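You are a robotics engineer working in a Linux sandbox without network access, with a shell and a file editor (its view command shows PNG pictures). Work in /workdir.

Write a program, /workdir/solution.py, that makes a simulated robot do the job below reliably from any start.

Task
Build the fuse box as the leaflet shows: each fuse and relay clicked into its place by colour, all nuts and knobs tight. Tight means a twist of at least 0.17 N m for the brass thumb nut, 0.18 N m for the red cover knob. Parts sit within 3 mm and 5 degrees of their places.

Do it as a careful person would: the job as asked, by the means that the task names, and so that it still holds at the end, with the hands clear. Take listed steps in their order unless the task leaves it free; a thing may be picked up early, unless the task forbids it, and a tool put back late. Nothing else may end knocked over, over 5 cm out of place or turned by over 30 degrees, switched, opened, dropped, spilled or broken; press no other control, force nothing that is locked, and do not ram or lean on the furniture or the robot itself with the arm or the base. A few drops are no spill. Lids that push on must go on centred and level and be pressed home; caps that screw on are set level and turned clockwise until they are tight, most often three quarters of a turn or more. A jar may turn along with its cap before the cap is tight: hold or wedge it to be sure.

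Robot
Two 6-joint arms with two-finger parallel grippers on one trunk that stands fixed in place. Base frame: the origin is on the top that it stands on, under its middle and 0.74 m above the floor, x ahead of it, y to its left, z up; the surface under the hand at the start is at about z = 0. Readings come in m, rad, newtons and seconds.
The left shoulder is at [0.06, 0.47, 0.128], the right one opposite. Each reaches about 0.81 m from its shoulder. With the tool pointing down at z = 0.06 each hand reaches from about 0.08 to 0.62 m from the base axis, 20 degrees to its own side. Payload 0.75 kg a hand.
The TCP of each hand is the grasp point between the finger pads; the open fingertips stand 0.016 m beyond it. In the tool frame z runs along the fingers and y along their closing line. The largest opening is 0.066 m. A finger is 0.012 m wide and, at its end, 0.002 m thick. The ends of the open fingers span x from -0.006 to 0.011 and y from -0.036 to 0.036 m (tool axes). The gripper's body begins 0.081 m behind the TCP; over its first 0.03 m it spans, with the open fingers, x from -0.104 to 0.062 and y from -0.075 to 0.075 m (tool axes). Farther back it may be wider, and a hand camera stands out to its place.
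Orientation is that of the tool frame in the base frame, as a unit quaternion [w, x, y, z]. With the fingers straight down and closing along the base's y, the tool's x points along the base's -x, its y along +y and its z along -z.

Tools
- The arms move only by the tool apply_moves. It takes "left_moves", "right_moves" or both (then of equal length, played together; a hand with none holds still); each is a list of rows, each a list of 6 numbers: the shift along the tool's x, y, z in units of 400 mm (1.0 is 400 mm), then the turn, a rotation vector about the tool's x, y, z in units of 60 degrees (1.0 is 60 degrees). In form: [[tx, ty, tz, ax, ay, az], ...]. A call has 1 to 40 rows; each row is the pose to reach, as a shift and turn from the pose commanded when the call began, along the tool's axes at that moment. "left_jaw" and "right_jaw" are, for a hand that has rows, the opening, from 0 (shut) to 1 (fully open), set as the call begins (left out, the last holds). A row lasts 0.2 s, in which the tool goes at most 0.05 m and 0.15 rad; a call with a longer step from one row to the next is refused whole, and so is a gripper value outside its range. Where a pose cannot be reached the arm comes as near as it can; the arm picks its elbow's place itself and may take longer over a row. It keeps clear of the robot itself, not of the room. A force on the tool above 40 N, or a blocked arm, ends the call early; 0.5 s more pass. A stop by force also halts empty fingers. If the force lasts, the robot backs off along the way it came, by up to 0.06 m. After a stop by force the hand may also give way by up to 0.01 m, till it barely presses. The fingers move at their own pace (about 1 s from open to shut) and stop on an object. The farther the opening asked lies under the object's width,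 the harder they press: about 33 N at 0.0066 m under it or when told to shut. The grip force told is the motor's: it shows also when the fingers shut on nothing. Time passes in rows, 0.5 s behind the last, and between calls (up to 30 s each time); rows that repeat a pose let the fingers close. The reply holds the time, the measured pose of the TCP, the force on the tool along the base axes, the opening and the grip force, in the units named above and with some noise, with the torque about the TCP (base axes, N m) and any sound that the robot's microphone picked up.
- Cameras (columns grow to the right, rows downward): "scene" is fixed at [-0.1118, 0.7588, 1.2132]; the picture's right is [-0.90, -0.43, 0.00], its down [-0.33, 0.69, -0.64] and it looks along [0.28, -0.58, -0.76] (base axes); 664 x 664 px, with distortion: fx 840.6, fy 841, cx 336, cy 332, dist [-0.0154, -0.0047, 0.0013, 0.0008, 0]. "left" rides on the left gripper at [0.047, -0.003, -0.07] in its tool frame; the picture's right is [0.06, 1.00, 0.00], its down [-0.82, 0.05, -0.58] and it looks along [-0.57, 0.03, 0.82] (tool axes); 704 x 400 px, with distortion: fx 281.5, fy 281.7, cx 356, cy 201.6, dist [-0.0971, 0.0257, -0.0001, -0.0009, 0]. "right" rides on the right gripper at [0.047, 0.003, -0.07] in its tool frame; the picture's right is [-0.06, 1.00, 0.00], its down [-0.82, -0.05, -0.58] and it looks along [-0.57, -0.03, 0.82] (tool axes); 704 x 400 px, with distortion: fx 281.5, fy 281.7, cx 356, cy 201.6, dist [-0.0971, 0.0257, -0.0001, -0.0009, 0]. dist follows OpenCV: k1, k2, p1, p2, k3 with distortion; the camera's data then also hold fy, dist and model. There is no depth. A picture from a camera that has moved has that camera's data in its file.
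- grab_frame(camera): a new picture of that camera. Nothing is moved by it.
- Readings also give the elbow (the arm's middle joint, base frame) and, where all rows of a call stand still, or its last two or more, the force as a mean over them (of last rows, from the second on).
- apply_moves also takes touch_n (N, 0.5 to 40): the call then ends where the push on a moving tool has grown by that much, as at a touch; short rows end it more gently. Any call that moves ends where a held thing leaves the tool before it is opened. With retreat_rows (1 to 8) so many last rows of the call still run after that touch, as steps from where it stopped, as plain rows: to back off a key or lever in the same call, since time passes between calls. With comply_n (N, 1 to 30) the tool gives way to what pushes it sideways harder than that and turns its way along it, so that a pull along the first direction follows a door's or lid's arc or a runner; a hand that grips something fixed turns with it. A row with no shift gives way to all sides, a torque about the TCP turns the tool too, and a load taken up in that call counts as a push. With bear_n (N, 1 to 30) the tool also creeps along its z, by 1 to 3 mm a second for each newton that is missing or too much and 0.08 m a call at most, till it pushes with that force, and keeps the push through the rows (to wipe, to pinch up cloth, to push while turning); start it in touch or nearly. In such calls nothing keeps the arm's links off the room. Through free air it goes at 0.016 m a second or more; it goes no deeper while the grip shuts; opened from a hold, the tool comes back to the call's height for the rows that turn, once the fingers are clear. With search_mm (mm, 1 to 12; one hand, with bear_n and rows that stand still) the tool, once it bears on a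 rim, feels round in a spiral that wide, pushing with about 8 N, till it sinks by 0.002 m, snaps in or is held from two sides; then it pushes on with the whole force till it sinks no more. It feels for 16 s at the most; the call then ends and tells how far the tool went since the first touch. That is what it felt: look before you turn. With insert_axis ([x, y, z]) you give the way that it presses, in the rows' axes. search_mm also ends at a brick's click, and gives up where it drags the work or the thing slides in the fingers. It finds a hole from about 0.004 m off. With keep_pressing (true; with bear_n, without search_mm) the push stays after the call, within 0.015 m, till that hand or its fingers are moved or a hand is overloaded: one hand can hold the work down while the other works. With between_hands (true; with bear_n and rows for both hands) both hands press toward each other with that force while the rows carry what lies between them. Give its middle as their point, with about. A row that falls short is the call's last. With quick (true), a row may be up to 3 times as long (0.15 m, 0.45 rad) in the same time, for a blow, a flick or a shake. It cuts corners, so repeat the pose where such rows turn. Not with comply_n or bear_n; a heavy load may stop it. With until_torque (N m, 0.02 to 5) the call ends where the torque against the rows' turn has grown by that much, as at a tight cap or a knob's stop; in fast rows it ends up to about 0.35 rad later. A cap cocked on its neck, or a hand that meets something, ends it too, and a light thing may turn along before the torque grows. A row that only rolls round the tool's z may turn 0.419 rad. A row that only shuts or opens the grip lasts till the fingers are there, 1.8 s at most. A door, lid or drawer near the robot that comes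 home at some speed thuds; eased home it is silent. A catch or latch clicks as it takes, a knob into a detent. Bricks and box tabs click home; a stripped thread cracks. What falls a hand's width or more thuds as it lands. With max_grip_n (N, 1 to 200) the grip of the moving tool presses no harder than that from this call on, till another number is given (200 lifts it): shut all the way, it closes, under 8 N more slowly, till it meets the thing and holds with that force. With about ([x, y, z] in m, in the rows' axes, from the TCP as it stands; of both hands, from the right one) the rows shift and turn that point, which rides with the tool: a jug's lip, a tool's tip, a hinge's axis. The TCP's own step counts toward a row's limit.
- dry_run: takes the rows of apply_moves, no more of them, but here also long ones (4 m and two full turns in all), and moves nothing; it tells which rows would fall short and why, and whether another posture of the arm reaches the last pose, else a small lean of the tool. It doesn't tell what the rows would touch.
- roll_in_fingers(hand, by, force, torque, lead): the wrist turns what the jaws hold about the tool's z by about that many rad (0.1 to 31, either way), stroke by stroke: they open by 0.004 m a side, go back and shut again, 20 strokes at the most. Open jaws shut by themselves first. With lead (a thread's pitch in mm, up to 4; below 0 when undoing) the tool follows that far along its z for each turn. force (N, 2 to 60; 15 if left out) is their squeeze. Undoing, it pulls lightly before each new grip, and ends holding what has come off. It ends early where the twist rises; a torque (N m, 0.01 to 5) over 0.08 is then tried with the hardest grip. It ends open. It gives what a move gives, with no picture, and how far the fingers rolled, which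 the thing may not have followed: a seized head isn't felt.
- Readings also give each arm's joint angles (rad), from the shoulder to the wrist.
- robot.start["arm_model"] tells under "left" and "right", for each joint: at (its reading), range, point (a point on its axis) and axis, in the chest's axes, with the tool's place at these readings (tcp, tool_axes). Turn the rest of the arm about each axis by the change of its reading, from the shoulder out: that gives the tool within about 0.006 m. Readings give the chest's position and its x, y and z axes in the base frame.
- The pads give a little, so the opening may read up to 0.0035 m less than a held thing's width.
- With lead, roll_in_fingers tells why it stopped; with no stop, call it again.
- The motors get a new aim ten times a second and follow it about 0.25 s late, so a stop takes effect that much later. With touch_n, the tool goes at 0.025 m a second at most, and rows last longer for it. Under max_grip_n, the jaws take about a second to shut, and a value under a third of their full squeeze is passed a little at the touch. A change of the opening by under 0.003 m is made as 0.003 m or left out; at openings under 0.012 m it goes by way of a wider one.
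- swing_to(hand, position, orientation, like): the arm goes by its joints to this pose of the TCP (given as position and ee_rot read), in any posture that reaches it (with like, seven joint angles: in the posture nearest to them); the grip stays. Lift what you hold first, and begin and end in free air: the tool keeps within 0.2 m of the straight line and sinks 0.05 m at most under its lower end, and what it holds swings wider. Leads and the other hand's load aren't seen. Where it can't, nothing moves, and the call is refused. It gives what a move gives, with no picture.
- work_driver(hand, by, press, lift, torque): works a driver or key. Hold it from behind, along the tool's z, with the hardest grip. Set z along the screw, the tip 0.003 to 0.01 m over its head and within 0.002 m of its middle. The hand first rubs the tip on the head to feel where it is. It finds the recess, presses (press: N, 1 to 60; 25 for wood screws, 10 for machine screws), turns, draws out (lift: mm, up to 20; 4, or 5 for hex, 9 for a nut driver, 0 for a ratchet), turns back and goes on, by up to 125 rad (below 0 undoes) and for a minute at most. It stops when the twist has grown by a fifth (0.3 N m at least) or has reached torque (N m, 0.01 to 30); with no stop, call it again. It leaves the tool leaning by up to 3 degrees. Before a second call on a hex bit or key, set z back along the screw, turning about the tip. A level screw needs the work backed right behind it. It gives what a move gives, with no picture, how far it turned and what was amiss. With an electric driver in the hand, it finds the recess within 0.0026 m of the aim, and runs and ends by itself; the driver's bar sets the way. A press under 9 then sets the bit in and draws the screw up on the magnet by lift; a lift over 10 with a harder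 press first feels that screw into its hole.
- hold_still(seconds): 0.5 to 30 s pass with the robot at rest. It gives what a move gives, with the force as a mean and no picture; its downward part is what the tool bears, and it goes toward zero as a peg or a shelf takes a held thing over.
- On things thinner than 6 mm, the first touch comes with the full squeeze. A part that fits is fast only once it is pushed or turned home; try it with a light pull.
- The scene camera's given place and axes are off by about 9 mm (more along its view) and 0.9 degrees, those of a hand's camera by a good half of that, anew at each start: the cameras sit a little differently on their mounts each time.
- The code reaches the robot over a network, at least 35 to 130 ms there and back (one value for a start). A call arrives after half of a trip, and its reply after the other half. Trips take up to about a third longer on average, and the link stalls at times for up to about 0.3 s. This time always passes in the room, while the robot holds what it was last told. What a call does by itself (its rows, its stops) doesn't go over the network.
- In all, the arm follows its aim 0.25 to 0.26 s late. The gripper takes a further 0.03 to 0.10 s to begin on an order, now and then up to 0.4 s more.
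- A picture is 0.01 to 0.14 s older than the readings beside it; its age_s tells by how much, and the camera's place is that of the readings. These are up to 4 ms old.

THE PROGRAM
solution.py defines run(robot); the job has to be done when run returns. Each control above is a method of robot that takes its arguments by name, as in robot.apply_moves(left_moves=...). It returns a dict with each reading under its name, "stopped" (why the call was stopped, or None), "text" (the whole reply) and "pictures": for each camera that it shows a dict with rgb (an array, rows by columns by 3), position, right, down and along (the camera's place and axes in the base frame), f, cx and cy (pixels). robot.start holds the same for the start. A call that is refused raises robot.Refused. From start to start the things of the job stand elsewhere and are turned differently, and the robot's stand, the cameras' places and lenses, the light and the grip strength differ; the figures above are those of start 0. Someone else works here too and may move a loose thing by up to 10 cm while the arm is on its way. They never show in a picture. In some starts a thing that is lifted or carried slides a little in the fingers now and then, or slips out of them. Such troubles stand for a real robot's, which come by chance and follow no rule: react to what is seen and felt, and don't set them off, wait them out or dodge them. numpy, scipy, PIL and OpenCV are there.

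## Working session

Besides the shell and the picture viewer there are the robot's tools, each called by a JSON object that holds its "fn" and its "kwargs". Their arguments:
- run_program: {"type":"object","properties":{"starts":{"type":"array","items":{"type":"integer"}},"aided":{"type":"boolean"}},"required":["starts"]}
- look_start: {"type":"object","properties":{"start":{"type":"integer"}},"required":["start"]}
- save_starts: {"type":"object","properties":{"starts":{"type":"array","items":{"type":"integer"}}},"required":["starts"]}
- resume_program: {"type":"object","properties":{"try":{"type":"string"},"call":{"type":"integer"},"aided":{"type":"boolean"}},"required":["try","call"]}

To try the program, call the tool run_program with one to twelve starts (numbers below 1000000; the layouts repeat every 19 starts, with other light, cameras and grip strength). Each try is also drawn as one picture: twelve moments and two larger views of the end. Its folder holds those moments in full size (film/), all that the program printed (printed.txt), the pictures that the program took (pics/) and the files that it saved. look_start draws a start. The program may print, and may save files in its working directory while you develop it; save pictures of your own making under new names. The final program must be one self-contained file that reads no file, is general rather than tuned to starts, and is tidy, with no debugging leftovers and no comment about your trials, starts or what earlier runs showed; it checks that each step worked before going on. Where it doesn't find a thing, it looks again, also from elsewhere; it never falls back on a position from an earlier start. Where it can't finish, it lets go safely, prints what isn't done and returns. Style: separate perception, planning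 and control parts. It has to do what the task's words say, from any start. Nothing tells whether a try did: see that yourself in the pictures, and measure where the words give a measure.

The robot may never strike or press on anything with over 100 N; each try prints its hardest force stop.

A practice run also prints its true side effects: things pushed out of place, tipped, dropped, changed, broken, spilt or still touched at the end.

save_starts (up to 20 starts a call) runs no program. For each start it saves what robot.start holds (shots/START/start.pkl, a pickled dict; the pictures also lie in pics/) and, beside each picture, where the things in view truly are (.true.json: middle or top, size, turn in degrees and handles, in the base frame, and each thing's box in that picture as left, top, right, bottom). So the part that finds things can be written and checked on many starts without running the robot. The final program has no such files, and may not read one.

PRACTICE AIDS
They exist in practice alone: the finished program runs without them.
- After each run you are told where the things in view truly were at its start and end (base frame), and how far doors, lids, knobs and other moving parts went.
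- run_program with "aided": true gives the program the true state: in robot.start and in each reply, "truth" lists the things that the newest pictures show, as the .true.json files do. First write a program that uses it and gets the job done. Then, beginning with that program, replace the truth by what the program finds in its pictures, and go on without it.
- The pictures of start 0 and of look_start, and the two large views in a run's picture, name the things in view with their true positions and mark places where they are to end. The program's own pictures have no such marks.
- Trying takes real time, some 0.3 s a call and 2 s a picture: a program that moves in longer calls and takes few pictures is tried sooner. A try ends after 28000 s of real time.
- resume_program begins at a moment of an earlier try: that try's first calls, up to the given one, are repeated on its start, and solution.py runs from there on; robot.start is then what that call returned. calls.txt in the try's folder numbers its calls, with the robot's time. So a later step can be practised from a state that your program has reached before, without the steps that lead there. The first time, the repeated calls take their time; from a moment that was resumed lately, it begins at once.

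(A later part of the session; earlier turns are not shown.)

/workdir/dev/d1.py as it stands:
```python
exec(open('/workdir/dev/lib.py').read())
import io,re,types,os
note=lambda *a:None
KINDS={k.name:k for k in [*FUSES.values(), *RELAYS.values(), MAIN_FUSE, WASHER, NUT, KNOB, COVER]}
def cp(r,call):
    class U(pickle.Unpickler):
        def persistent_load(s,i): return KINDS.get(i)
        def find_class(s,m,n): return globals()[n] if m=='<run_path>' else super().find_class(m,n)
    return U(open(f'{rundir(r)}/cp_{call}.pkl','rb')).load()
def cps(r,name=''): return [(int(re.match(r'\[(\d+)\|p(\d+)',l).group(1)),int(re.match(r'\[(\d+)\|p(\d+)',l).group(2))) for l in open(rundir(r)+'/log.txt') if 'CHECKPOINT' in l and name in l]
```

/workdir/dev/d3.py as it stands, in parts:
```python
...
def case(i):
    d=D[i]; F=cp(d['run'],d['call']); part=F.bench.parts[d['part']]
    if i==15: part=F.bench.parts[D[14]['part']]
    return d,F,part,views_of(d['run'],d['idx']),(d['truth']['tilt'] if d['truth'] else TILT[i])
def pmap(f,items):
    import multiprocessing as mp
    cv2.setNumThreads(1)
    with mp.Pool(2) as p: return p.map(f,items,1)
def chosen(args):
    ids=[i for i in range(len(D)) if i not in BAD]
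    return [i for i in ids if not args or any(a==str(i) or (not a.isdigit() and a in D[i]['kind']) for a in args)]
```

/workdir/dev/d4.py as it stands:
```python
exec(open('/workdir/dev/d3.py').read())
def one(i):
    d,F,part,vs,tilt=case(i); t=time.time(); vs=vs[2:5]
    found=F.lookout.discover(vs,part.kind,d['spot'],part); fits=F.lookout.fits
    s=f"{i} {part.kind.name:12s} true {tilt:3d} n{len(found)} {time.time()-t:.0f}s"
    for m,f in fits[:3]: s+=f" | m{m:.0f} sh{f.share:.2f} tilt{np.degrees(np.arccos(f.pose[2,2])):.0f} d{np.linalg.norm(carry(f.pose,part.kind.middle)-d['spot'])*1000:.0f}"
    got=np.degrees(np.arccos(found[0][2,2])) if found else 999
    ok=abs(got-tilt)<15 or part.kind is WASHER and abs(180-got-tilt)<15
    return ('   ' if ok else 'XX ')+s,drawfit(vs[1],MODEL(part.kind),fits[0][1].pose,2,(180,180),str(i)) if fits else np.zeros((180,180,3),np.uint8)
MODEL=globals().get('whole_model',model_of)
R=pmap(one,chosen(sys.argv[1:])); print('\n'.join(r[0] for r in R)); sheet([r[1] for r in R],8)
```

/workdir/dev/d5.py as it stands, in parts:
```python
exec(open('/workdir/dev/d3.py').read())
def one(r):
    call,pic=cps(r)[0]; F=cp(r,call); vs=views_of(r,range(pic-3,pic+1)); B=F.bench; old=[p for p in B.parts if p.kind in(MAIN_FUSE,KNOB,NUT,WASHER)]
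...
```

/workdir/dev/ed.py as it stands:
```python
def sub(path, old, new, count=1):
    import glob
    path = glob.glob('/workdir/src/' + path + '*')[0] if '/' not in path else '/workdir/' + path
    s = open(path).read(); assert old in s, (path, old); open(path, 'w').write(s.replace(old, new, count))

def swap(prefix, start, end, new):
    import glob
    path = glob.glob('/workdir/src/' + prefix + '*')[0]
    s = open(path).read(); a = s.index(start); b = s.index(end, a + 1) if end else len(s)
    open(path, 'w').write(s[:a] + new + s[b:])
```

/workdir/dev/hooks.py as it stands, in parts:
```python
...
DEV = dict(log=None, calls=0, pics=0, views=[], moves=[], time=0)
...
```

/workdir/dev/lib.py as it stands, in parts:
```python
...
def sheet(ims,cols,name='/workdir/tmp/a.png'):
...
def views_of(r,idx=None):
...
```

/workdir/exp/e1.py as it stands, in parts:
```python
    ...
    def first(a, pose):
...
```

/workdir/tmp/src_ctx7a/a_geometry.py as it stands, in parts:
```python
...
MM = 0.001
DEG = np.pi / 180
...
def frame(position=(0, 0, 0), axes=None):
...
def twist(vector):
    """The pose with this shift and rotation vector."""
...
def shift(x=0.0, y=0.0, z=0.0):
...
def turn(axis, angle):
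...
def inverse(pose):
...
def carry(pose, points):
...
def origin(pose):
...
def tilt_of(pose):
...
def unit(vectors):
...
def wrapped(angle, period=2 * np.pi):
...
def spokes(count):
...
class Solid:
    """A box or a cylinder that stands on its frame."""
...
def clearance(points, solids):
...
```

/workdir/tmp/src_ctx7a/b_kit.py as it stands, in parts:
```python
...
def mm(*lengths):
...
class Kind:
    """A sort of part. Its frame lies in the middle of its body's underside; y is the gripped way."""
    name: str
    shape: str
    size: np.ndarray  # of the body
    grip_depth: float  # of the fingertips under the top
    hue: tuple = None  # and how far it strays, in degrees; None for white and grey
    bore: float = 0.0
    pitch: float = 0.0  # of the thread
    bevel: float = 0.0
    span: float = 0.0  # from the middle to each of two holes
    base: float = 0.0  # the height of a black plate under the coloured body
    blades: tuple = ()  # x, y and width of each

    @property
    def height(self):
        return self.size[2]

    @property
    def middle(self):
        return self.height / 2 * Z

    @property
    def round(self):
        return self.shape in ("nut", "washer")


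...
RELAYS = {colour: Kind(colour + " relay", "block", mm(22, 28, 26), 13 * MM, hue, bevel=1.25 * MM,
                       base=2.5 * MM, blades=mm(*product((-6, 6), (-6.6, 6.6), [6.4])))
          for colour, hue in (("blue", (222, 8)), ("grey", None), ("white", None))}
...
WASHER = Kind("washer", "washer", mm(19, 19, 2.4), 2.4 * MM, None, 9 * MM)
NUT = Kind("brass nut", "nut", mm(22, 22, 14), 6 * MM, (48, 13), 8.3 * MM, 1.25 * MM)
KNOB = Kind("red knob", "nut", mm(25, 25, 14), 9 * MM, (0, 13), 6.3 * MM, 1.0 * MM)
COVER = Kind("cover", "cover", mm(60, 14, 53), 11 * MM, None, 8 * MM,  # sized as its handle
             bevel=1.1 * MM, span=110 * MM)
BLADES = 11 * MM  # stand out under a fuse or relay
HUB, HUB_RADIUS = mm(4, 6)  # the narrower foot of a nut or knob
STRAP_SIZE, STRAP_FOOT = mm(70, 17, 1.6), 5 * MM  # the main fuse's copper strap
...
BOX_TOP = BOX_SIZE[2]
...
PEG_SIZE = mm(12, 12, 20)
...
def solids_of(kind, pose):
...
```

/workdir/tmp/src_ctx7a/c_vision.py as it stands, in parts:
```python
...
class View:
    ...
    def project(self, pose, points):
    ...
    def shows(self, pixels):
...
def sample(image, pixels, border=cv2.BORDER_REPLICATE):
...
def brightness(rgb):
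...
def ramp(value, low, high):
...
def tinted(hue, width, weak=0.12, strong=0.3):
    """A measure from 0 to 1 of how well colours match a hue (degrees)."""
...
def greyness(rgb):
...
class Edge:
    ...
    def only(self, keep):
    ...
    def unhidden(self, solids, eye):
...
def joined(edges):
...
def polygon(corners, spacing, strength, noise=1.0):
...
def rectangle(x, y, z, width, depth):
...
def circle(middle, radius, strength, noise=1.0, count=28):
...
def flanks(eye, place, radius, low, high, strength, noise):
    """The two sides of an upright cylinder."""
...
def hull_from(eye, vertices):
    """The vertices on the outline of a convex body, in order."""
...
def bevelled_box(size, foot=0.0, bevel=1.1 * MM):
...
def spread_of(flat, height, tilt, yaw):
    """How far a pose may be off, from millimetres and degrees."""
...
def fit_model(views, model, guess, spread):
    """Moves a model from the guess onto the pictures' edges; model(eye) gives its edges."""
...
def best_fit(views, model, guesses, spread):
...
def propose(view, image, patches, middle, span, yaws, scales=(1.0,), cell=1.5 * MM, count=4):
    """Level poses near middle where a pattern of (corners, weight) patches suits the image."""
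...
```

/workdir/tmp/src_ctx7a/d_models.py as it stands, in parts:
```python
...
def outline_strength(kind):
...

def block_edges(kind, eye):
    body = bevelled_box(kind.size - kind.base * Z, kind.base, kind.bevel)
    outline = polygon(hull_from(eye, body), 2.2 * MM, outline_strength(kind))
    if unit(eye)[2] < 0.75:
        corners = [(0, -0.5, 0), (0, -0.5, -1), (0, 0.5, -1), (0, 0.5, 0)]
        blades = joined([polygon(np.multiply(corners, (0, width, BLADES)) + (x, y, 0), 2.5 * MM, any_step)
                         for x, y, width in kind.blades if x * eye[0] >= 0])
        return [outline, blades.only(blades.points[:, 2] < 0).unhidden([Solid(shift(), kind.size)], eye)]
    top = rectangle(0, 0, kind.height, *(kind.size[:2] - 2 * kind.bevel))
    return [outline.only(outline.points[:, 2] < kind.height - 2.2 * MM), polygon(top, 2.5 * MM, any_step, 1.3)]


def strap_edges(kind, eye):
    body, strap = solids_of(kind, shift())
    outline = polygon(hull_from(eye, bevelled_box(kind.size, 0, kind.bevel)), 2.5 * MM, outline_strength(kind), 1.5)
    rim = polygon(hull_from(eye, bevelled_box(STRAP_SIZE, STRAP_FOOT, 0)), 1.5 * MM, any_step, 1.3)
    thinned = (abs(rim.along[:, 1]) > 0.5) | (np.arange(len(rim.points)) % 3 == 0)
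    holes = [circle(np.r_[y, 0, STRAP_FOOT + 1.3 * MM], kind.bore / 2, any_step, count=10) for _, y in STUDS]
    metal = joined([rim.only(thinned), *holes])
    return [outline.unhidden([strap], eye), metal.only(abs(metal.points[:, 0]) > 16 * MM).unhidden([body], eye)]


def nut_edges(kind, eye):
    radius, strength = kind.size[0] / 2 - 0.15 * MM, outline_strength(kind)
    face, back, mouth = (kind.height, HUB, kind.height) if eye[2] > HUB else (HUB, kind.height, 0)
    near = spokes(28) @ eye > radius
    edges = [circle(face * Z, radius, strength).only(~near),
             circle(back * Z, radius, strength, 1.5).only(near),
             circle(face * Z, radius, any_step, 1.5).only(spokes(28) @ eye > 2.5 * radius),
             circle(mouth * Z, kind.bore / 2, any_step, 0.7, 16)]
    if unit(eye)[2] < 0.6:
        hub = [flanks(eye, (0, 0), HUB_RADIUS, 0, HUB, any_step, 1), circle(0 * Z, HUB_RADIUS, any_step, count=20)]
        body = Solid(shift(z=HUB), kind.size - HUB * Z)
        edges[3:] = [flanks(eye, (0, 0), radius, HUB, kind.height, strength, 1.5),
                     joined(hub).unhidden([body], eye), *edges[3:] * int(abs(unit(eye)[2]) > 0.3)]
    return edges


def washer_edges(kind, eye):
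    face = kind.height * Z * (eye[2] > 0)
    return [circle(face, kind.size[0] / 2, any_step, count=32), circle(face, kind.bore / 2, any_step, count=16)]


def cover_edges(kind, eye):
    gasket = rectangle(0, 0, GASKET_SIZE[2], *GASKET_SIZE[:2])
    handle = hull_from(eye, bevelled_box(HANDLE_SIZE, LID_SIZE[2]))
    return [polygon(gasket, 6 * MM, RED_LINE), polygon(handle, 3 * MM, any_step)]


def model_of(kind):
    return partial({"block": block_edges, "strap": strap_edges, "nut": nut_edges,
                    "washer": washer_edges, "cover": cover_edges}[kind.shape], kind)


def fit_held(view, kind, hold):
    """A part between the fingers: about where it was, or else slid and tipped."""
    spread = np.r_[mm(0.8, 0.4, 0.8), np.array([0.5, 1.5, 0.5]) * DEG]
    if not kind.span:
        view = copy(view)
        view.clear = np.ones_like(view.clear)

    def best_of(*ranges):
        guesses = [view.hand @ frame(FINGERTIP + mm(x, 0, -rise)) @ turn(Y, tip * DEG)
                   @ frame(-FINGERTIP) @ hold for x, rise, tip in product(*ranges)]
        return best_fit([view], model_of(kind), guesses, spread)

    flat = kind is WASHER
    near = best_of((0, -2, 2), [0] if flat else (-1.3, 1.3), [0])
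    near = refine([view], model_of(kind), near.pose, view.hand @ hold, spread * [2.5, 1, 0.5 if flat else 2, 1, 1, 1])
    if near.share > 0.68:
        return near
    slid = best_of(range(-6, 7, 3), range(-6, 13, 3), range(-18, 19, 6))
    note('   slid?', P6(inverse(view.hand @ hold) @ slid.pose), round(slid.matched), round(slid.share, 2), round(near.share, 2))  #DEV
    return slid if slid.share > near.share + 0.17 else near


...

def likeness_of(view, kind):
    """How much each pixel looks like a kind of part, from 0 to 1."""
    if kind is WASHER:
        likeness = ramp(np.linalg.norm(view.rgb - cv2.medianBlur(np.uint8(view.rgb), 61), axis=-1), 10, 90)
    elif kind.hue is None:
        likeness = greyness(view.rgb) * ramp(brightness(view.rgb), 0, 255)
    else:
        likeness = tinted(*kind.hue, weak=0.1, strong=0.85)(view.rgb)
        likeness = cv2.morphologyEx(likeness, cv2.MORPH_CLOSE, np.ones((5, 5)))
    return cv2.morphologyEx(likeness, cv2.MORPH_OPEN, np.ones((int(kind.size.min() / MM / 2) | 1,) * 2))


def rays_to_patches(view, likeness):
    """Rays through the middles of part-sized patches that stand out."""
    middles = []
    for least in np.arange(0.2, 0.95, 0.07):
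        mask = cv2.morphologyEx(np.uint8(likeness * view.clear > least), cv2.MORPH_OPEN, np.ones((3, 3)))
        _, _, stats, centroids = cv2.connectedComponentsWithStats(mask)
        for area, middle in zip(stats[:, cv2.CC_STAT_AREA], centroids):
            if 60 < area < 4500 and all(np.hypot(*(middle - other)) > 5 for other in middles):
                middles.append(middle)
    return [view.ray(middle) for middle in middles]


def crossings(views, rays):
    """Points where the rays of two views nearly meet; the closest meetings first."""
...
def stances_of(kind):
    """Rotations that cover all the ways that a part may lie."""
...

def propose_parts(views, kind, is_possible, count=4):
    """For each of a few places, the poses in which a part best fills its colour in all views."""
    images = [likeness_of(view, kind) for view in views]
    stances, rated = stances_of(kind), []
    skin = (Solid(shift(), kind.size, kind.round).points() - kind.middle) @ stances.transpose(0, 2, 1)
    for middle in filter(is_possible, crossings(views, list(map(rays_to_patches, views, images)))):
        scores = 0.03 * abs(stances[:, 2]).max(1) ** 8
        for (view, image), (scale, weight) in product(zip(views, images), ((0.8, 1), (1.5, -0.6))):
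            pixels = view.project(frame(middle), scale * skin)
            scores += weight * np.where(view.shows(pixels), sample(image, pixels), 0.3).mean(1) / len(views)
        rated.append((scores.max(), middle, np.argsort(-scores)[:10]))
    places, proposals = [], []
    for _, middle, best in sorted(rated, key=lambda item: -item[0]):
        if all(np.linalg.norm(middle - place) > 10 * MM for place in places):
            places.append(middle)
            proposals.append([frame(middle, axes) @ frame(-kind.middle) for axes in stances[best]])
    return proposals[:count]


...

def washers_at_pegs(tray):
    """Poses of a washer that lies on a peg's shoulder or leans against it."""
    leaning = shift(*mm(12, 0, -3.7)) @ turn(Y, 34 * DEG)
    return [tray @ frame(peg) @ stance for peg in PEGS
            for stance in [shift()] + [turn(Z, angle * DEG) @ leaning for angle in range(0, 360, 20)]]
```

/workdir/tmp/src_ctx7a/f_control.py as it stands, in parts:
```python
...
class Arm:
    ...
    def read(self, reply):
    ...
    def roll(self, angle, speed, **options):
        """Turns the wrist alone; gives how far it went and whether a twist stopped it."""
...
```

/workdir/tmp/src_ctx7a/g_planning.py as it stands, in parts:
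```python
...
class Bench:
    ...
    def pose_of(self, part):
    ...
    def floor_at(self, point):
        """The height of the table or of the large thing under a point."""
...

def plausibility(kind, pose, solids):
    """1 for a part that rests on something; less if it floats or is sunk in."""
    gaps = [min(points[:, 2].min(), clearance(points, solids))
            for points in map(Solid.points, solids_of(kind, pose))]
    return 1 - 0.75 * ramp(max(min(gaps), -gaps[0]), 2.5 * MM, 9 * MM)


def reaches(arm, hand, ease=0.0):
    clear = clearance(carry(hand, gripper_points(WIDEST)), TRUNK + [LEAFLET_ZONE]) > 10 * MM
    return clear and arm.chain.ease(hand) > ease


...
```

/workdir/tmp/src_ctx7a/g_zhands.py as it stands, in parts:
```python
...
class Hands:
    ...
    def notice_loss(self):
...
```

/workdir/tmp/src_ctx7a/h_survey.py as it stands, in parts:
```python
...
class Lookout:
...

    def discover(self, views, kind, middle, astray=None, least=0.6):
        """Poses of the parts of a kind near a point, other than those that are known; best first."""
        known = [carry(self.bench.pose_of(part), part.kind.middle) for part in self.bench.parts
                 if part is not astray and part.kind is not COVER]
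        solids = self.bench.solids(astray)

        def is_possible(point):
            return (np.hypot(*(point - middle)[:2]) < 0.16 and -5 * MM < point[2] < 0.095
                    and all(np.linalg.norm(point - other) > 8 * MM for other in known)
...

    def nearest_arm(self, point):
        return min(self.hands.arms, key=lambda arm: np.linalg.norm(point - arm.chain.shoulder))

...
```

View /workdir/tmp/a.png

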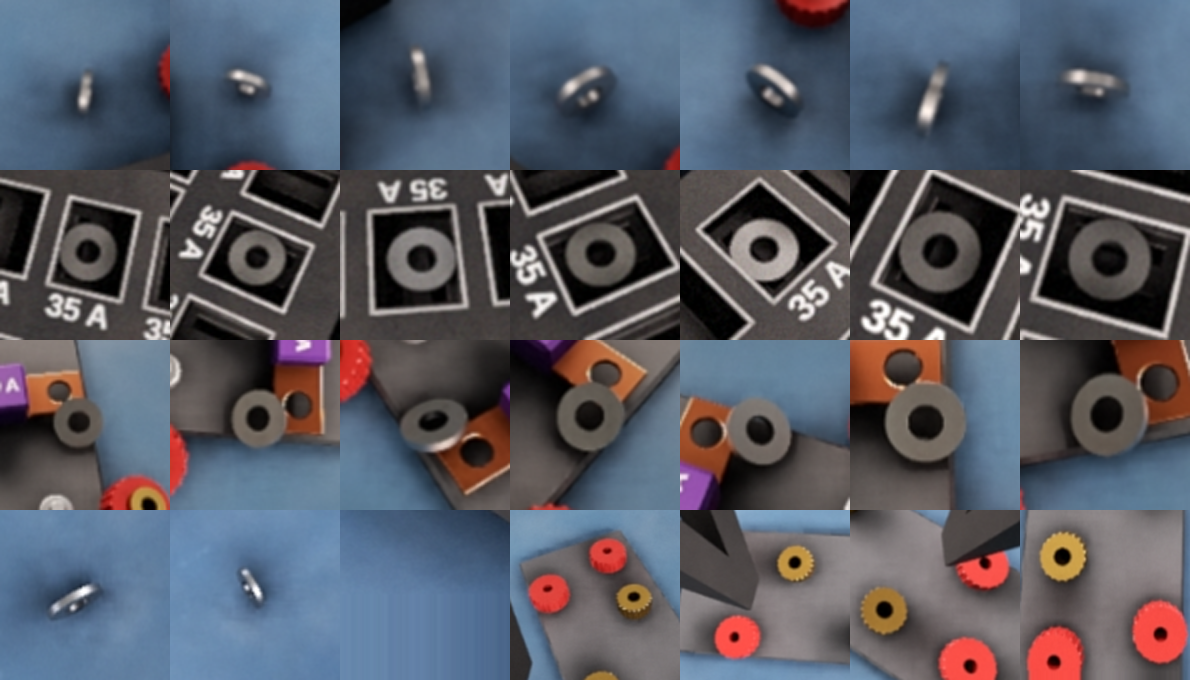

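```bash
cd /workdir; cat > dev/p4.py <<'E'
from ed import *
sub('b_','''    base: float = 0.0  # the height''','''    hub: float = 0.0  # the width of a nut's narrower foot
    base: float = 0.0  # the height''')
sub('b_','base=2.5 * MM, blades=mm(*product((-6, 6), (-6.6, 6.6), [6.4])))','base=2.7 * MM, blades=mm(*product((-6, 6), (-6.7, 6.7), [6.5])))')
sub('b_','8.3 * MM, 1.25 * MM)','8.3 * MM, 1.25 * MM,\n           hub=16 * MM)')
sub('b_','6.3 * MM, 1.0 * MM)','6.3 * MM, 1.0 * MM,\n            hub=14 * MM)')
sub('b_','HUB, HUB_RADIUS = mm(4, 6)  # the narrower foot of a nut or knob','HUB = 4 * MM  # the height of the foot of a nut or knob')
swap('d_','def block_edges','def strap_edges','''def block_edges(kind, eye):
    body = bevelled_box(kind.size - kind.base * Z, kind.base, kind.bevel)
    outline = polygon(hull_from(eye, body), 2.2 * MM, outline_strength(kind))
    top = rectangle(0, 0, kind.height, *(kind.size[:2] - 2 * kind.bevel))
    return [outline.only(outline.points[:, 2] < kind.height - 2.2 * MM), polygon(top, 2.5 * MM, any_step, 1.3)]


def fallen_block_edges(kind, eye):
    outline = polygon(hull_from(eye, bevelled_box(kind.size, 0, kind.bevel)), 2.2 * MM, outline_strength(kind))
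    corners = [(0, -0.5, 0), (0, -0.5, -1), (0, 0.5, -1), (0, 0.5, 0)]
    blades = joined([polygon(np.multiply(corners, (0, width, BLADES)) + (x, y, 0), 2.5 * MM, any_step)
                     for x, y, width in kind.blades if np.sign(x) * unit(eye)[0] > -0.75])
    blades = blades.only(blades.points[:, 2] < 0).unhidden([Solid(shift(), kind.size)], eye)
    seam = polygon(rectangle(0, 0, kind.base, *kind.size[:2]), 2.2 * MM, any_step)
    seam = seam.only(np.cross(seam.along, Z) @ unit(eye) * bool(kind.base) > 0.2)
    return [edge.only(abs(edge.along @ unit(eye)) < 0.96) for edge in (outline, blades, seam)]


''')
swap('d_','def nut_edges','def cover_edges','''def nut_edges(kind, eye):
    radius, strength = kind.size[0] / 2 - 0.15 * MM, outline_strength(kind)
    face, back, mouth = (kind.height, HUB, kind.height) if eye[2] > HUB else (HUB, kind.height, 0)
    near = spokes(28) @ eye > radius
    edges = [circle(face * Z, radius, strength).only(~near),
             circle(back * Z, radius, strength, 1.5).only(near),
             circle(face * Z, radius, any_step, 1.5).only(spokes(28) @ eye > 2.5 * radius)]
    if abs(unit(eye)[2]) > 0.3:
        edges.append(circle(mouth * Z, kind.bore / 2, any_step, 0.7, 16))
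    if unit(eye)[2] < 0.6:
        hub = joined([flanks(eye, (0, 0), kind.hub / 2, 0, HUB, any_step, 1),
                      circle(0 * Z, kind.hub / 2, any_step, count=20)])
        edges += [flanks(eye, (0, 0), radius, HUB, kind.height, strength, 1.5),
                  hub.unhidden([Solid(shift(z=HUB), kind.size - HUB * Z)], eye)]
    return edges


def washer_edges(kind, eye):
    radius, face = kind.size[0] / 2, kind.height * Z * (eye[2] > 0)
    bore = circle(face, kind.bore / 2, any_step, count=16)
    if abs(unit(eye)[2]) > 0.55:
        return [circle(face, radius, any_step, count=32), bore]
    rims = joined([circle(z * Z, radius, any_step, count=32) for z in (0, kind.height)])
    return [rims.only(rims.outward @ eye > 0), bore.only(bore.outward @ eye < 0)]


''')
swap('d_','def model_of','def fit_held','''def model_of(kind, upright=True):
    return partial({"block": block_edges if upright else fallen_block_edges, "strap": strap_edges,
                    "nut": nut_edges, "washer": washer_edges, "cover": cover_edges}[kind.shape], kind)


''')
swap('d_','def likeness_of','def rays_to_patches','''def likeness_of(view, kind):
    """How much each pixel looks like a kind of part, from 0 to 1. Washers show by their rims."""
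    if kind is WASHER:
        shade = np.log(view.rgb + 20)
        steepness = np.hypot(cv2.Sobel(shade, -1, 1, 0), cv2.Sobel(shade, -1, 0, 1)).max(-1)
        return cv2.GaussianBlur(ramp(steepness, 0.05, 0.45), (0, 0), 1)
    if kind.hue is None:
        likeness = greyness(view.rgb) * ramp(brightness(view.rgb), 0, 255)
    else:
        likeness = tinted(*kind.hue, weak=0.1, strong=0.85)(view.rgb)
        likeness = cv2.morphologyEx(likeness, cv2.MORPH_CLOSE, np.ones((19 if kind.round else 5,) * 2))
    return cv2.morphologyEx(likeness, cv2.MORPH_OPEN, np.ones((5, 5)))


''')
swap('d_','def propose_parts','def washers_at_pegs','''def rays_to_rings(view, likeness, middle):
    patches = [(spokes(24) * (diameter / 2 + weight * 0.7 * MM), weight)
               for diameter in (WASHER.size[0], WASHER.bore) for weight in (1, -1)]
    patches += [(spokes(24) * (7 + weight) * MM, -weight) for weight in (1, -1)]
    return [unit(origin(pose) - origin(view.pose)) for height in (4 * MM, BOX_TOP)
            for pose in propose(view, likeness, patches, np.r_[middle[:2], height], 0.15, [0.0],
                                cell=0.7 * MM, count=10)]


def propose_parts(views, kind, middle, floor_at, is_possible, count=4):
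    """For each of a few places, the poses in which a part best fills its colour in all views."""
    images = [likeness_of(view, kind) for view in views]
    rays = [rays_to_patches(view, image) + (rays_to_rings(view, image, middle) if kind is WASHER else [])
            for view, image in zip(views, images)]
    shells = ((1, 1), (0.47, 0.5), (0.74, -0.5), (1.4, -0.6)) if kind is WASHER else ((0.8, 1), (1.5, -0.6))
    stances, rated = np.tile(stances_of(kind), (2, 1, 1)), []
    skin = (Solid(shift(), kind.size, kind.round).points() - kind.middle) @ stances.transpose(0, 2, 1)
    for point in crossings(views, rays):
        middles = np.tile(point, (len(stances), 1))
        middles[:, 2] = floor_at(point) - skin[..., 2].min(1)
        if abs(point[2] - middles[0, 2]) > 35 * MM or not is_possible(middles[0]) and not is_possible(point):
            continue
        middles[len(stances) // 2:, 2] = np.maximum(point[2], middles[len(stances) // 2:, 2] - 5 * MM)
        scores = 0.03 * abs(stances[:, 2]).max(1) ** 8
        for (view, image), (scale, weight) in product(zip(views, images), shells):
            pixels = view.project(shift(), middles[:, None] + scale * skin)
            scores += weight * np.where(view.shows(pixels), sample(image, pixels), 0.3).mean(1) / len(views)
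        best = np.argsort(-scores)
        flat = [index for index in best if stances[index, 2, 2] < -0.99 and index < len(stances) // 2]
        rated.append((scores.max(), point, [frame(middles[index], stances[index]) @ frame(-kind.middle)
                                            for index in [*best[:10], *flat]]))
    places, proposals = [], []
    for _, point, poses in sorted(rated, key=lambda item: -item[0]):
        if all(np.hypot(*(point - place)[:2]) > 6 * MM for place in places):
            places.append(point)
            proposals.append(poses)
    return proposals[:count]


def fits_any_way_up(views, kind, guesses):
    """The best fit near the guesses, and fits that are turned by quarter turns from there."""
    model = model_of(kind, upright=False)
    rough = best_fit(views, model, guesses, spread_of(2.5, 2.5, 7, 7)).pose
    tips = [turn(Y, quarter * np.pi / 2) for quarter in range(4)] + [turn(X, side * np.pi / 2) for side in (-1, 1)]
    middle = frame(kind.middle + HUB / 2 * Z * bool(kind.hub))
    return [fit_model(views, model, rough @ middle @ tip @ turn(Z, yaw) @ inverse(middle), spread_of(1.5, 1.5, 5, 5))
            for tip, yaw in product(tips[:1 if kind is WASHER else 6], [0] if kind.round else [0, np.pi / 2])]


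def fit_at_rest(views, kind, pose, floor):
    """A fit of a part that lies flat on a floor, on the side that is nearest to it in the pose."""
    if kind.round:
        pose = pose @ turn(Z, np.arctan2(pose[2, 1], pose[2, 0]))
    axis = abs(pose[2, :3]).argmax()
    tipped = Rotation.align_vectors([Z], [pose[:3, axis] * np.sign(pose[2, axis])])[0].as_matrix()
    middle = np.r_[carry(pose, kind.middle)[:2], floor + kind.size[axis] / 2]
    spread = np.roll(spread_of(1.5, 0.7, 0.6, 4).reshape(2, 3), axis + 1, 1).ravel()
    return fit_model(views, model_of(kind, upright=False),
                     frame(middle, tipped @ pose[:3, :3]) @ frame(-kind.middle), spread)


''')
swap('h_','    def discover(','    def nearest_arm','''    def discover(self, views, kind, middle, astray=None, least=0.55):
        """Poses of the parts of a kind near a point, other than those that are known; best first."""
        bench = self.bench
        solids = [solid for solid in bench.solids(astray) if solid.size is not PEG_SIZE]
        known = [solid for part in bench.parts if part is not astray and part.kind is not COVER
                 for solid in solids_of(part.kind, bench.pose_of(part))]

        def is_possible(point):
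            return (np.hypot(*(point - middle)[:2]) < 0.16 and point[2] < 0.095
                    and clearance([point], known) > MM and clearance([point], solids) > -7 * MM)

        def merit(fit):
            return fit.score * fit.share * plausibility(kind, fit.pose, solids)

        fits = [fit for guesses in propose_parts(views, kind, middle, bench.floor_at, is_possible)
                for fit in fits_any_way_up(views, kind, guesses)]
        fits += [fit_at_rest(views, kind, fit.pose, bench.floor_at(carry(fit.pose, kind.middle))) for fit in fits]
        if kind is WASHER:
            fits += [fit_model(views, model_of(kind), guess, spread_of(2, 0.6, 2, 6))
                     for guess in washers_at_pegs(bench.fixtures["tray"]) if is_possible(origin(guess))]
        found = []
        for fit in sorted(fits, key=merit, reverse=True):
            if fit.share > least and merit(fit) > 20 and is_possible(carry(fit.pose, kind.middle)):
                is_flipped = kind is WASHER and fit.pose[2, 2] < 0
                found.append(fit.pose @ shift(z=kind.height) @ turn(X, np.pi) if is_flipped else fit.pose)
                known.append(Solid(fit.pose @ shift(z=-3 * MM), kind.size + 6 * MM * Z, kind.round))
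                note('   discovered', kind.name, carry(fit.pose, kind.middle) * 1000, fit.pose[2, :3], round(fit.matched), round(fit.share, 2), round(merit(fit)))  #DEV
        self.fits = [(merit(fit), fit) for fit in sorted(fits, key=merit, reverse=True)][:30]  #DEV
        return found

''')
swap('g_p','def plausibility','def reaches','''def plausibility(kind, pose, solids):
    """1 for a part that rests flat on something; less if it leans, floats or is sunk in."""
    gaps = [min(points[:, 2].min(), clearance(points, solids))
            for points in map(Solid.points, solids_of(kind, pose))]
    slant = abs(wrapped(tilt_of(pose), np.pi / 2)) if kind.round else np.arccos(abs(pose[2, :3]).max())
    return ((1 - 0.6 * ramp(max(min(gaps), -gaps[0]), 2.5 * MM, 12 * MM))
            * (1 - 0.15 * ramp(slant, 2 * DEG, 6 * DEG)))


''')
E
cd dev; python3 p4.py; cd ..; python3 - <<'E'
s=open('/workdir/dev/d4.py').read()
s=s.replace("for m,f in fits[:3]:","for m,f in fits[:1]+[x for x in fits if abs(x[1].pose[:3,2]-fits[0][1].pose[:3,2]).max()>.5 or not part.kind.round and abs(x[1].pose[:3,1]@fits[0][1].pose[:3,1])<.7][:1]:").replace("MODEL=globals().get('whole_model',model_of)","MODEL=lambda k:model_of(k,False)")
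open('/workdir/dev/d4.py','w').write(s)
s=open('/workdir/dev/d3.py').read().replace('{2:0,','{2:26,').replace('50:90','50:112').replace('60:90','60:70'); open('/workdir/dev/d3.py','w').write(s)
E
python3 -c "import scipy; print(scipy.__version__)"; OMP_NUM_THREADS=1 python3 dev/d4.py
```

```text
1.16.1
   0 washer       true   0 n2 3s | m127 sh0.96 tilt1 d4 | m30 sh0.59 tilt179 d112
   1 washer       true  90 n2 3s | m49 sh0.74 tilt91 d3 | m35 sh0.65 tilt178 d119
   2 brass nut    true  26 n1 2s | m122 sh0.97 tilt26 d1 | m43 sh0.57 tilt155 d4
   3 main fuse    true 180 n1 3s | m159 sh0.83 tilt180 d4 | m130 sh0.78 tilt3 d5
   4 grey relay   true  90 n1 11s | m132 sh0.79 tilt91 d7 | m56 sh0.67 tilt4 d9
   5 blue relay   true  90 n1 10s | m127 sh0.76 tilt90 d6 | m90 sh0.77 tilt1 d7
   6 white relay  true 180 n1 11s | m137 sh0.74 tilt177 d2 | m114 sh0.81 tilt0 d2
   7 orange fuse  true  90 n1 8s | m98 sh0.78 tilt90 d6 | m58 sh0.65 tilt91 d6
   8 yellow fuse  true  90 n1 2s | m158 sh0.91 tilt90 d5 | m47 sh0.61 tilt90 d5
   9 washer       true 180 n1 3s | m73 sh0.88 tilt178 d2 | m12 sh0.48 tilt143 d69
   10 brass nut    true   0 n1 1s | m81 sh0.79 tilt0 d1 | m22 sh0.45 tilt179 d5
   11 red knob     true 170 n1 5s | m179 sh0.91 tilt163 d1 | m46 sh0.71 tilt16 d3
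   12 washer       true 154 n2 3s | m99 sh0.93 tilt27 d3 | m15 sh0.52 tilt162 d37
   13 brass nut    true 180 n1 1s | m179 sh0.86 tilt180 d9 | m21 sh0.55 tilt99 d11
   14 grey relay   true  90 n1 12s | m154 sh0.77 tilt90 d6 | m47 sh0.57 tilt90 d6
   15 grey relay   true  90 n1 12s | m100 sh0.67 tilt90 d7 | m46 sh0.61 tilt2 d7
   20 washer       true   0 n1 2s | m141 sh0.99 tilt0 d2 | m8 sh0.48 tilt133 d120
   21 brass nut    true  90 n1 1s | m61 sh0.62 tilt90 d0 | m32 sh0.51 tilt89 d4
   22 red knob     true   0 n1 3s | m148 sh0.97 tilt1 d1 | m32 sh0.49 tilt178 d5
   23 washer       true   0 n1 2s | m126 sh0.97 tilt3 d3 | m3 sh0.33 tilt45 d83
   24 brass nut    true 180 n1 1s | m114 sh0.74 tilt179 d1 | m16 sh0.41 tilt91 d1
   25 main fuse    true  90 n1 9s | m146 sh0.81 tilt91 d5 | m32 sh0.49 tilt88 d5
   26 grey relay   true  90 n1 13s | m79 sh0.66 tilt90 d4 | m39 sh0.65 tilt0 d140
   27 blue relay   true 180 n1 13s | m159 sh0.79 tilt179 d7 | m119 sh0.83 tilt0 d7
   28 white relay  true  90 n2 13s | m90 sh0.66 tilt90 d1 | m54 sh0.65 tilt4 d1
   29 red fuse     true  90 n1 2s | m113 sh0.83 tilt91 d2 | m58 sh0.66 tilt90 d2
   30 orange fuse  true  90 n1 9s | m127 sh0.85 tilt92 d2 | m53 sh0.64 tilt90 d2
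XX 31 yellow fuse  true 118 n0 2s | m14 sh0.43 tilt103 d8 | m7 sh0.34 tilt161 d7
   32 green fuse   true  90 n1 2s | m121 sh0.84 tilt90 d10 | m57 sh0.66 tilt90 d10
   33 washer       true  24 n1 4s | m41 sh0.76 tilt157 d3 | m14 sh0.50 tilt5 d81
   34 brass nut    true   0 n1 1s | m91 sh0.82 tilt0 d0 | m26 sh0.48 tilt170 d5
   35 red knob     true 180 n1 5s | m179 sh0.86 tilt178 d2 | m15 sh0.47 tilt7 d3
   36 washer       true   0 n2 3s | m116 sh0.93 tilt180 d3
   37 brass nut    true 180 n1 1s | m226 sh0.93 tilt179 d2 | m27 sh0.48 tilt93 d2
   38 grey relay   true  90 n1 14s | m122 sh0.75 tilt93 d6 | m61 sh0.68 tilt2 d8
   39 blue relay   true  90 n1 13s | m94 sh0.69 tilt90 d6 | m62 sh0.68 tilt3 d7
   40 white relay  true 180 n1 13s | m141 sh0.74 tilt180 d4 | m86 sh0.72 tilt0 d4
   41 red fuse     true 104 n1 10s | m91 sh0.81 tilt103 d9 | m30 sh0.57 tilt78 d9
   42 orange fuse  true 103 n1 9s | m97 sh0.82 tilt102 d7 | m56 sh0.69 tilt78 d7
   43 green fuse   true  90 n1 9s | m45 sh0.60 tilt90 d8 | m21 sh0.48 tilt91 d8
   44 brass nut    true 180 n1 1s | m187 sh0.87 tilt180 d2 | m25 sh0.47 tilt92 d2
   45 red knob     true  90 n1 6s | m159 sh0.89 tilt89 d1 | m45 sh0.57 tilt90 d4
   46 brass nut    true   0 n1 3s | m134 sh0.94 tilt1 d0 | m39 sh0.54 tilt177 d4
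   47 main fuse    true  90 n1 9s | m162 sh0.84 tilt90 d3 | m67 sh0.63 tilt93 d3
   48 grey relay   true  90 n1 13s | m106 sh0.73 tilt89 d5 | m93 sh0.78 tilt0 d7
   49 blue relay   true  90 n1 12s | m96 sh0.69 tilt90 d6 | m80 sh0.74 tilt1 d8
   50 white relay  true 112 n1 12s | m173 sh0.91 tilt110 d3 | m51 sh0.67 tilt15 d5
   51 red fuse     true  90 n1 9s | m116 sh0.84 tilt90 d7 | m57 sh0.65 tilt90 d7
   52 orange fuse  true  90 n1 9s | m152 sh0.90 tilt91 d7 | m44 sh0.60 tilt90 d7
   53 yellow fuse  true  90 n1 5s | m158 sh0.91 tilt92 d5 | m60 sh0.66 tilt91 d5
   54 green fuse   true  90 n1 2s | m98 sh0.78 tilt90 d5 | m26 sh0.50 tilt90 d5
   55 brass nut    true 180 n1 1s | m113 sh0.74 tilt180 d1 | m18 sh0.48 tilt0 d1
   56 red knob     true 180 n1 6s | m251 sh0.96 tilt179 d2 | m48 sh0.69 tilt1 d2
   57 main fuse    true   0 n1 12s | m133 sh0.79 tilt0 d4 | m40 sh0.55 tilt178 d5
   58 grey relay   true  90 n1 13s | m104 sh0.71 tilt90 d8 | m49 sh0.61 tilt0 d10
   59 blue relay   true  90 n1 12s | m112 sh0.73 tilt90 d3 | m64 sh0.69 tilt1 d5
   60 white relay  true  70 n1 12s | m121 sh0.82 tilt70 d2 | m84 sh0.79 tilt20 d4
   61 orange fuse  true  90 n1 9s | m184 sh0.96 tilt90 d8 | m64 sh0.68 tilt90 d8
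```

```bash
cd /workdir; cat > dev/p5.py <<'E'
from ed import *
sub('g_p','''            * (1 - 0.15 * ramp(slant, 2 * DEG, 6 * DEG)))''','''            * (1 - 0.25 * ramp(-min(gaps), 3 * MM, 6 * MM)) * (1 - 0.15 * ramp(slant, 2 * DEG, 6 * DEG)))''')
sub('d_','def washers_at_pegs','''def is_coppery(views, pose):
    """Whether what looks like a washer has the colour of copper, brass or a knob."""
    colours = np.vstack([view.colours(pose, 7 * MM * spokes(12)) for view in views])
    return tinted(25, 30, 0.3, 0.5)(colours).sum() > 0.5 * len(colours)


def washers_at_pegs''')
sub('h_','''is_possible(origin(guess))]
''','''is_possible(origin(guess))]
            fits = [fit for fit in fits if not is_coppery(views, fit.pose)]
''')
sub('d_','''    rough = best_fit(views, model, guesses, spread_of(2.5, 2.5, 7, 7)).pose
''','''    rough = best_fit(views, model, guesses, spread_of(2.5, 2.5, 7, 7)).pose
    rough = best_fit(views, model, [rough @ twist(step) for step in np.vstack([np.eye(6), -np.eye(6)])
                                    * spread_of(1, 1, 12, 12)], spread_of(1.5, 1.5, 5, 5)).pose
''')
E
cd dev; python3 p5.py; cd ..; cat > dev/d6.py <<'E'
exec(open('/workdir/dev/d3.py').read())
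def one(i):
    d,F,part,vs,tilt=case(i); t=time.time(); vs=vs[:2]
    found=F.lookout.discover(vs,part.kind,d['middle'],part,least=.5); fits=F.lookout.fits
    ds=[round(np.linalg.norm(carry(p,part.kind.middle)-d['spot'])*1000) for p in found]
    return f"{i} {part.kind.name} {ds} {[(round(m),round(f.share,2)) for m,f in fits[:1]]} off {np.linalg.norm((d['spot']-d['middle'])[:2])*1000:.0f} shown {[bool(v.shows(v.project(np.eye(4),d['spot'][None]))[0]) for v in vs]}" if not ds or ds[0]>20 or len(ds)>1 else None
print('\n'.join(filter(None,pmap(one,chosen(sys.argv[1:])))))
E
export OMP_NUM_THREADS=1; python3 dev/d4.py 31 43 21 1; python3 dev/d6.py;  python3 dev/d5.py | cut -c1-200
```

```text
   1 washer       true  90 n1 4s | m52 sh0.76 tilt91 d3 | m9 sh0.43 tilt67 d162
   21 brass nut    true  90 n1 2s | m64 sh0.63 tilt90 d0 | m32 sh0.51 tilt89 d4
XX 31 yellow fuse  true 118 n0 3s | m13 sh0.42 tilt101 d8 | m5 sh0.33 tilt161 d7
   43 green fuse   true  90 n1 12s | m46 sh0.61 tilt90 d8 | m17 sh0.46 tilt91 d8
1 washer [] [(5, 0.37)] off 8 shown [True, True]
2 brass nut [217, 0] [(132, 0.89)] off 100 shown [True, True]
20 washer [2, 127] [(90, 0.98)] off 19 shown [True, True]
22 red knob [] [(21, 0.54)] off 63 shown [True, True]
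23 washer [3, 112, 109] [(95, 1.0)] off 9 shown [True, True]
27 blue relay [] [(9, 0.42)] off 39 shown [True, True]
38 grey relay [6, 187] [(55, 0.72)] off 43 shown [True, True]
42 orange fuse [] [(17, 0.52)] off 3 shown [True, True]
48 grey relay [5, 91] [(79, 0.78)] off 37 shown [True, True]
Still running in the background as job /tmp/bash_jobs.1000/85734541670c (pid 8218).
```

```bash
cd /workdir; for i in $(seq 50); do [ -f /tmp/bash_jobs.1000/85734541670c/rc ] && break; sleep 10; done; tail -n +14 /tmp/bash_jobs.1000/85734541670c/stdout; cat /tmp/bash_jobs.1000/85734541670c/stderr | tail -5
```

```text
015_start40 | main 1 t2z4 | red  2 t0z5 t0z5 | bras 2 t1z4 t0z5 | wash 2 t0z5 t39z10
015_start41 | main 1 t0z6 | red  2 t0z7 t0z7 | bras 2 t1z7 t0z7 | wash 2 t0z7 t0z7
015_start46 | main 1 t0z6 | red  2 t0z6 t1z6 | bras 2 t2z6 t2z6 | wash 2 t1z6 t1z15
015_start47 | main 1 t0z6 | red  2 t1z7 t0z7 | bras 2 t0z7 t0z7 | wash 2 t2z16 t0z16
015_start48 | main 1 t0z5 | red  2 t1z5 t1z4 | bras 2 t1z5 t0z5 | wash 2 t1z14 t2z14
015_start49 | main 1 t1z6 | red  2 t0z6 t1z7 | bras 2 t0z6 t0z6 | wash 2 t36z11 t1z15
015_start50 | main 1 t0z7 | red  2 t0z7 t3z8 | bras 2 t1z8 t0z7 | wash 2 t1z17 t2z18
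015_start51 | main 1 t1z5 | red  2 t0z6 t0z6 | bras 2 t0z5 t0z5 | wash 2 t0z14 t1z14
015_start52 | main 1 t2z5 | red  2 t0z6 t1z7 | bras 2 t0z6 t2z6 | wash 3 t2z15 t3z15 t0z7*
015_start53 | main 1 t1z5 | red  2 t1z6 t0z6 | bras 2 t0z6 t2z6 | wash 2 t2z15 t2z15
015_start54 | main 1 t0z6 | red  2 t0z6 t1z6 | bras 2 t3z6 t0z6 | wash 2 t0z6 t1z6
015_start55 | main 1 t0z6 | red  2 t0z7 t1z7 | bras 2 t2z7 t0z6 | wash 3 t0z7 t2z16 t49z6*
016_start57 | main 1 t0z6 | red  2 t1z6 t0z6 | bras 2 t0z6 t0z6 | wash 2 t1z15 t0z15
016_start59 | main 1 t0z5 | red  2 t1z5 t1z4 | bras 2 t3z4 t0z5 | wash 3 t0z5 t35z10 t0z7*
016_start60 | main 1 t0z6 | red  2 t1z8 t2z7 | bras 2 t0z7 t0z7 | wash 2 t2z7 t2z7
016_start61 | main 1 t0z6 | red  2 t0z7 t1z7 | bras 2 t0z6 t0z6 | wash 2 t4z15 t6z15
016_start62 | main 1 t0z6 | red  3 t0z6 t0z6 t115z11* | bras 2 t1z6 t2z6 | wash 2 t0z6 t0z6
016_start63 | main 1 t1z5 | red  2 t1z6 t0z6 | bras 2 t1z5 t0z6 | wash 2 t4z5 t32z10
016_start64 | main 1 t2z6 | red  2 t1z7 t1z7 | bras 2 t0z7 t0z7 | wash 2 t0z16 t1z16
016_start66 | main 1 t0z7 | red  2 t1z6 t0z6 | bras 2 t1z6 t0z6 | wash 2 t2z16 t2z16
016_start70 | main 1 t1z5 | red  2 t1z6 t1z5 | bras 2 t0z5 t1z5 | wash 2 t1z14 t2z14
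016_start72 | main 1 t1z5 | red  2 t0z6 t2z5 | bras 2 t0z5 t0z5 | wash 2 t1z14 t0z15
016_start74 | main 1 t1z6 | red  2 t0z7 t1z7 | bras 2 t1z7 t2z7 | wash 2 t0z7 t0z16
016_start75 | main 1 t1z5 | red  2 t0z6 t1z6 | bras 2 t0z6 t3z5 | wash 3 t3z6 t1z15 t0z7*
017_start76 | main 1 t2z5 | red  2 t0z6 t0z6 | bras 2 t1z6 t0z6 | wash 2 t1z15 t1z15
017_start77 | main 1 t2z6* | red  2 t0z6 t0z6 | bras 2 t2z6 t0z6 | wash 2 t2z6 t36z11
017_start80 | main 1 t0z6 | red  3 t1z7 t2z7 t63z3* | bras 2 t0z6 t0z6 | wash 2 t0z15 t2z16
017_start83 | main 1 t1z7* | red  2 t1z7 t0z6* | bras 2 t0z7 t4z7 | wash 2 t2z16 t1z16
017_start86 | main 1 t2z5 | red  2 t0z5 t1z5 | bras 2 t0z5 t0z5 | wash 3 t0z14* t1z14* t0z7*
017_start89 | main 1 t0z5 | red  2 t0z6 t0z6 | bras 2 t2z5 t0z6 | wash 2 t0z14* t1z14*
```

```bash
cd /workdir; cat > tmp/t.py <<'E'
exec(open('/workdir/dev/d3.py').read())
_pp=propose_parts
def propose_parts(*a,**k):
    r=_pp(*a,**k); print([(carry(p[0],a[1].middle)*1000).round().tolist()+[round(p[0][2,2],1)] for p in r]); return r
d,F,part,vs,tilt=case(1); print(d['spot']); F.lookout.discover(vs[:2],part.kind,d['middle'],part); ims=[]
print([(round(m),round(f.share,2),(origin(f.pose)*1000).round().tolist()) for m,f in F.lookout.fits[:4]])
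ims+=[np.repeat(np.uint8(likeness_of(v,WASHER)*v.clear*255)[...,None],3,2) for v in vs[:2]]
r='015_start53'; F=cp(r,cps(r,'setback')[0][0]); part=F.hands.part; F.hands.notice_loss(); vs=views_of(r,(35,36)); print(origin(part.pose)); F.lookout.discover(vs,part.kind,origin(part.pose),part)
print([(round(m),round(f.share,2),(origin(f.pose)*1000).round().tolist()) for m,f in F.lookout.fits[:4]])
ims+=[np.repeat(np.uint8(likeness_of(v,WASHER)*v.clear*255)[...,None],3,2) for v in vs[:2]]
sheet([cv2.resize(i,None,fx=.7,fy=.7) for i in ims],2)
E
python3 tmp/t.py
```

```text
[ 0.27 -0.02  0.01]
[[263.0, -17.0, 3.0, np.float64(0.9)], [354.0, -1.0, 4.0, np.float64(0.0)], [233.0, -82.0, 31.0, np.float64(1.0)], [282.0, -53.0, 18.0, np.float64(1.0)]]
[(5, 0.37, [232.0, -82.0, 30.0]), (4, 0.44, [262.0, -15.0, -0.0]), (2, 0.4, [233.0, -83.0, 59.0]), (1, 0.23, [264.0, -11.0, 0.0])]
[ 0.21 -0.12  0.  ]
[[134.0, -53.0, 4.0, np.float64(0.9)], [279.0, -203.0, 39.0, np.float64(-0.5)], [266.0, -203.0, 60.0, np.float64(1.0)], [302.0, -156.0, 36.0, np.float64(-0.9)]]
[(31, 0.73, [131.0, -53.0, 7.0]), (26, 0.69, [131.0, -54.0, 9.0]), (13, 0.78, [304.0, -151.0, 32.0]), (12, 0.54, [267.0, -203.0, 60.0])]
```

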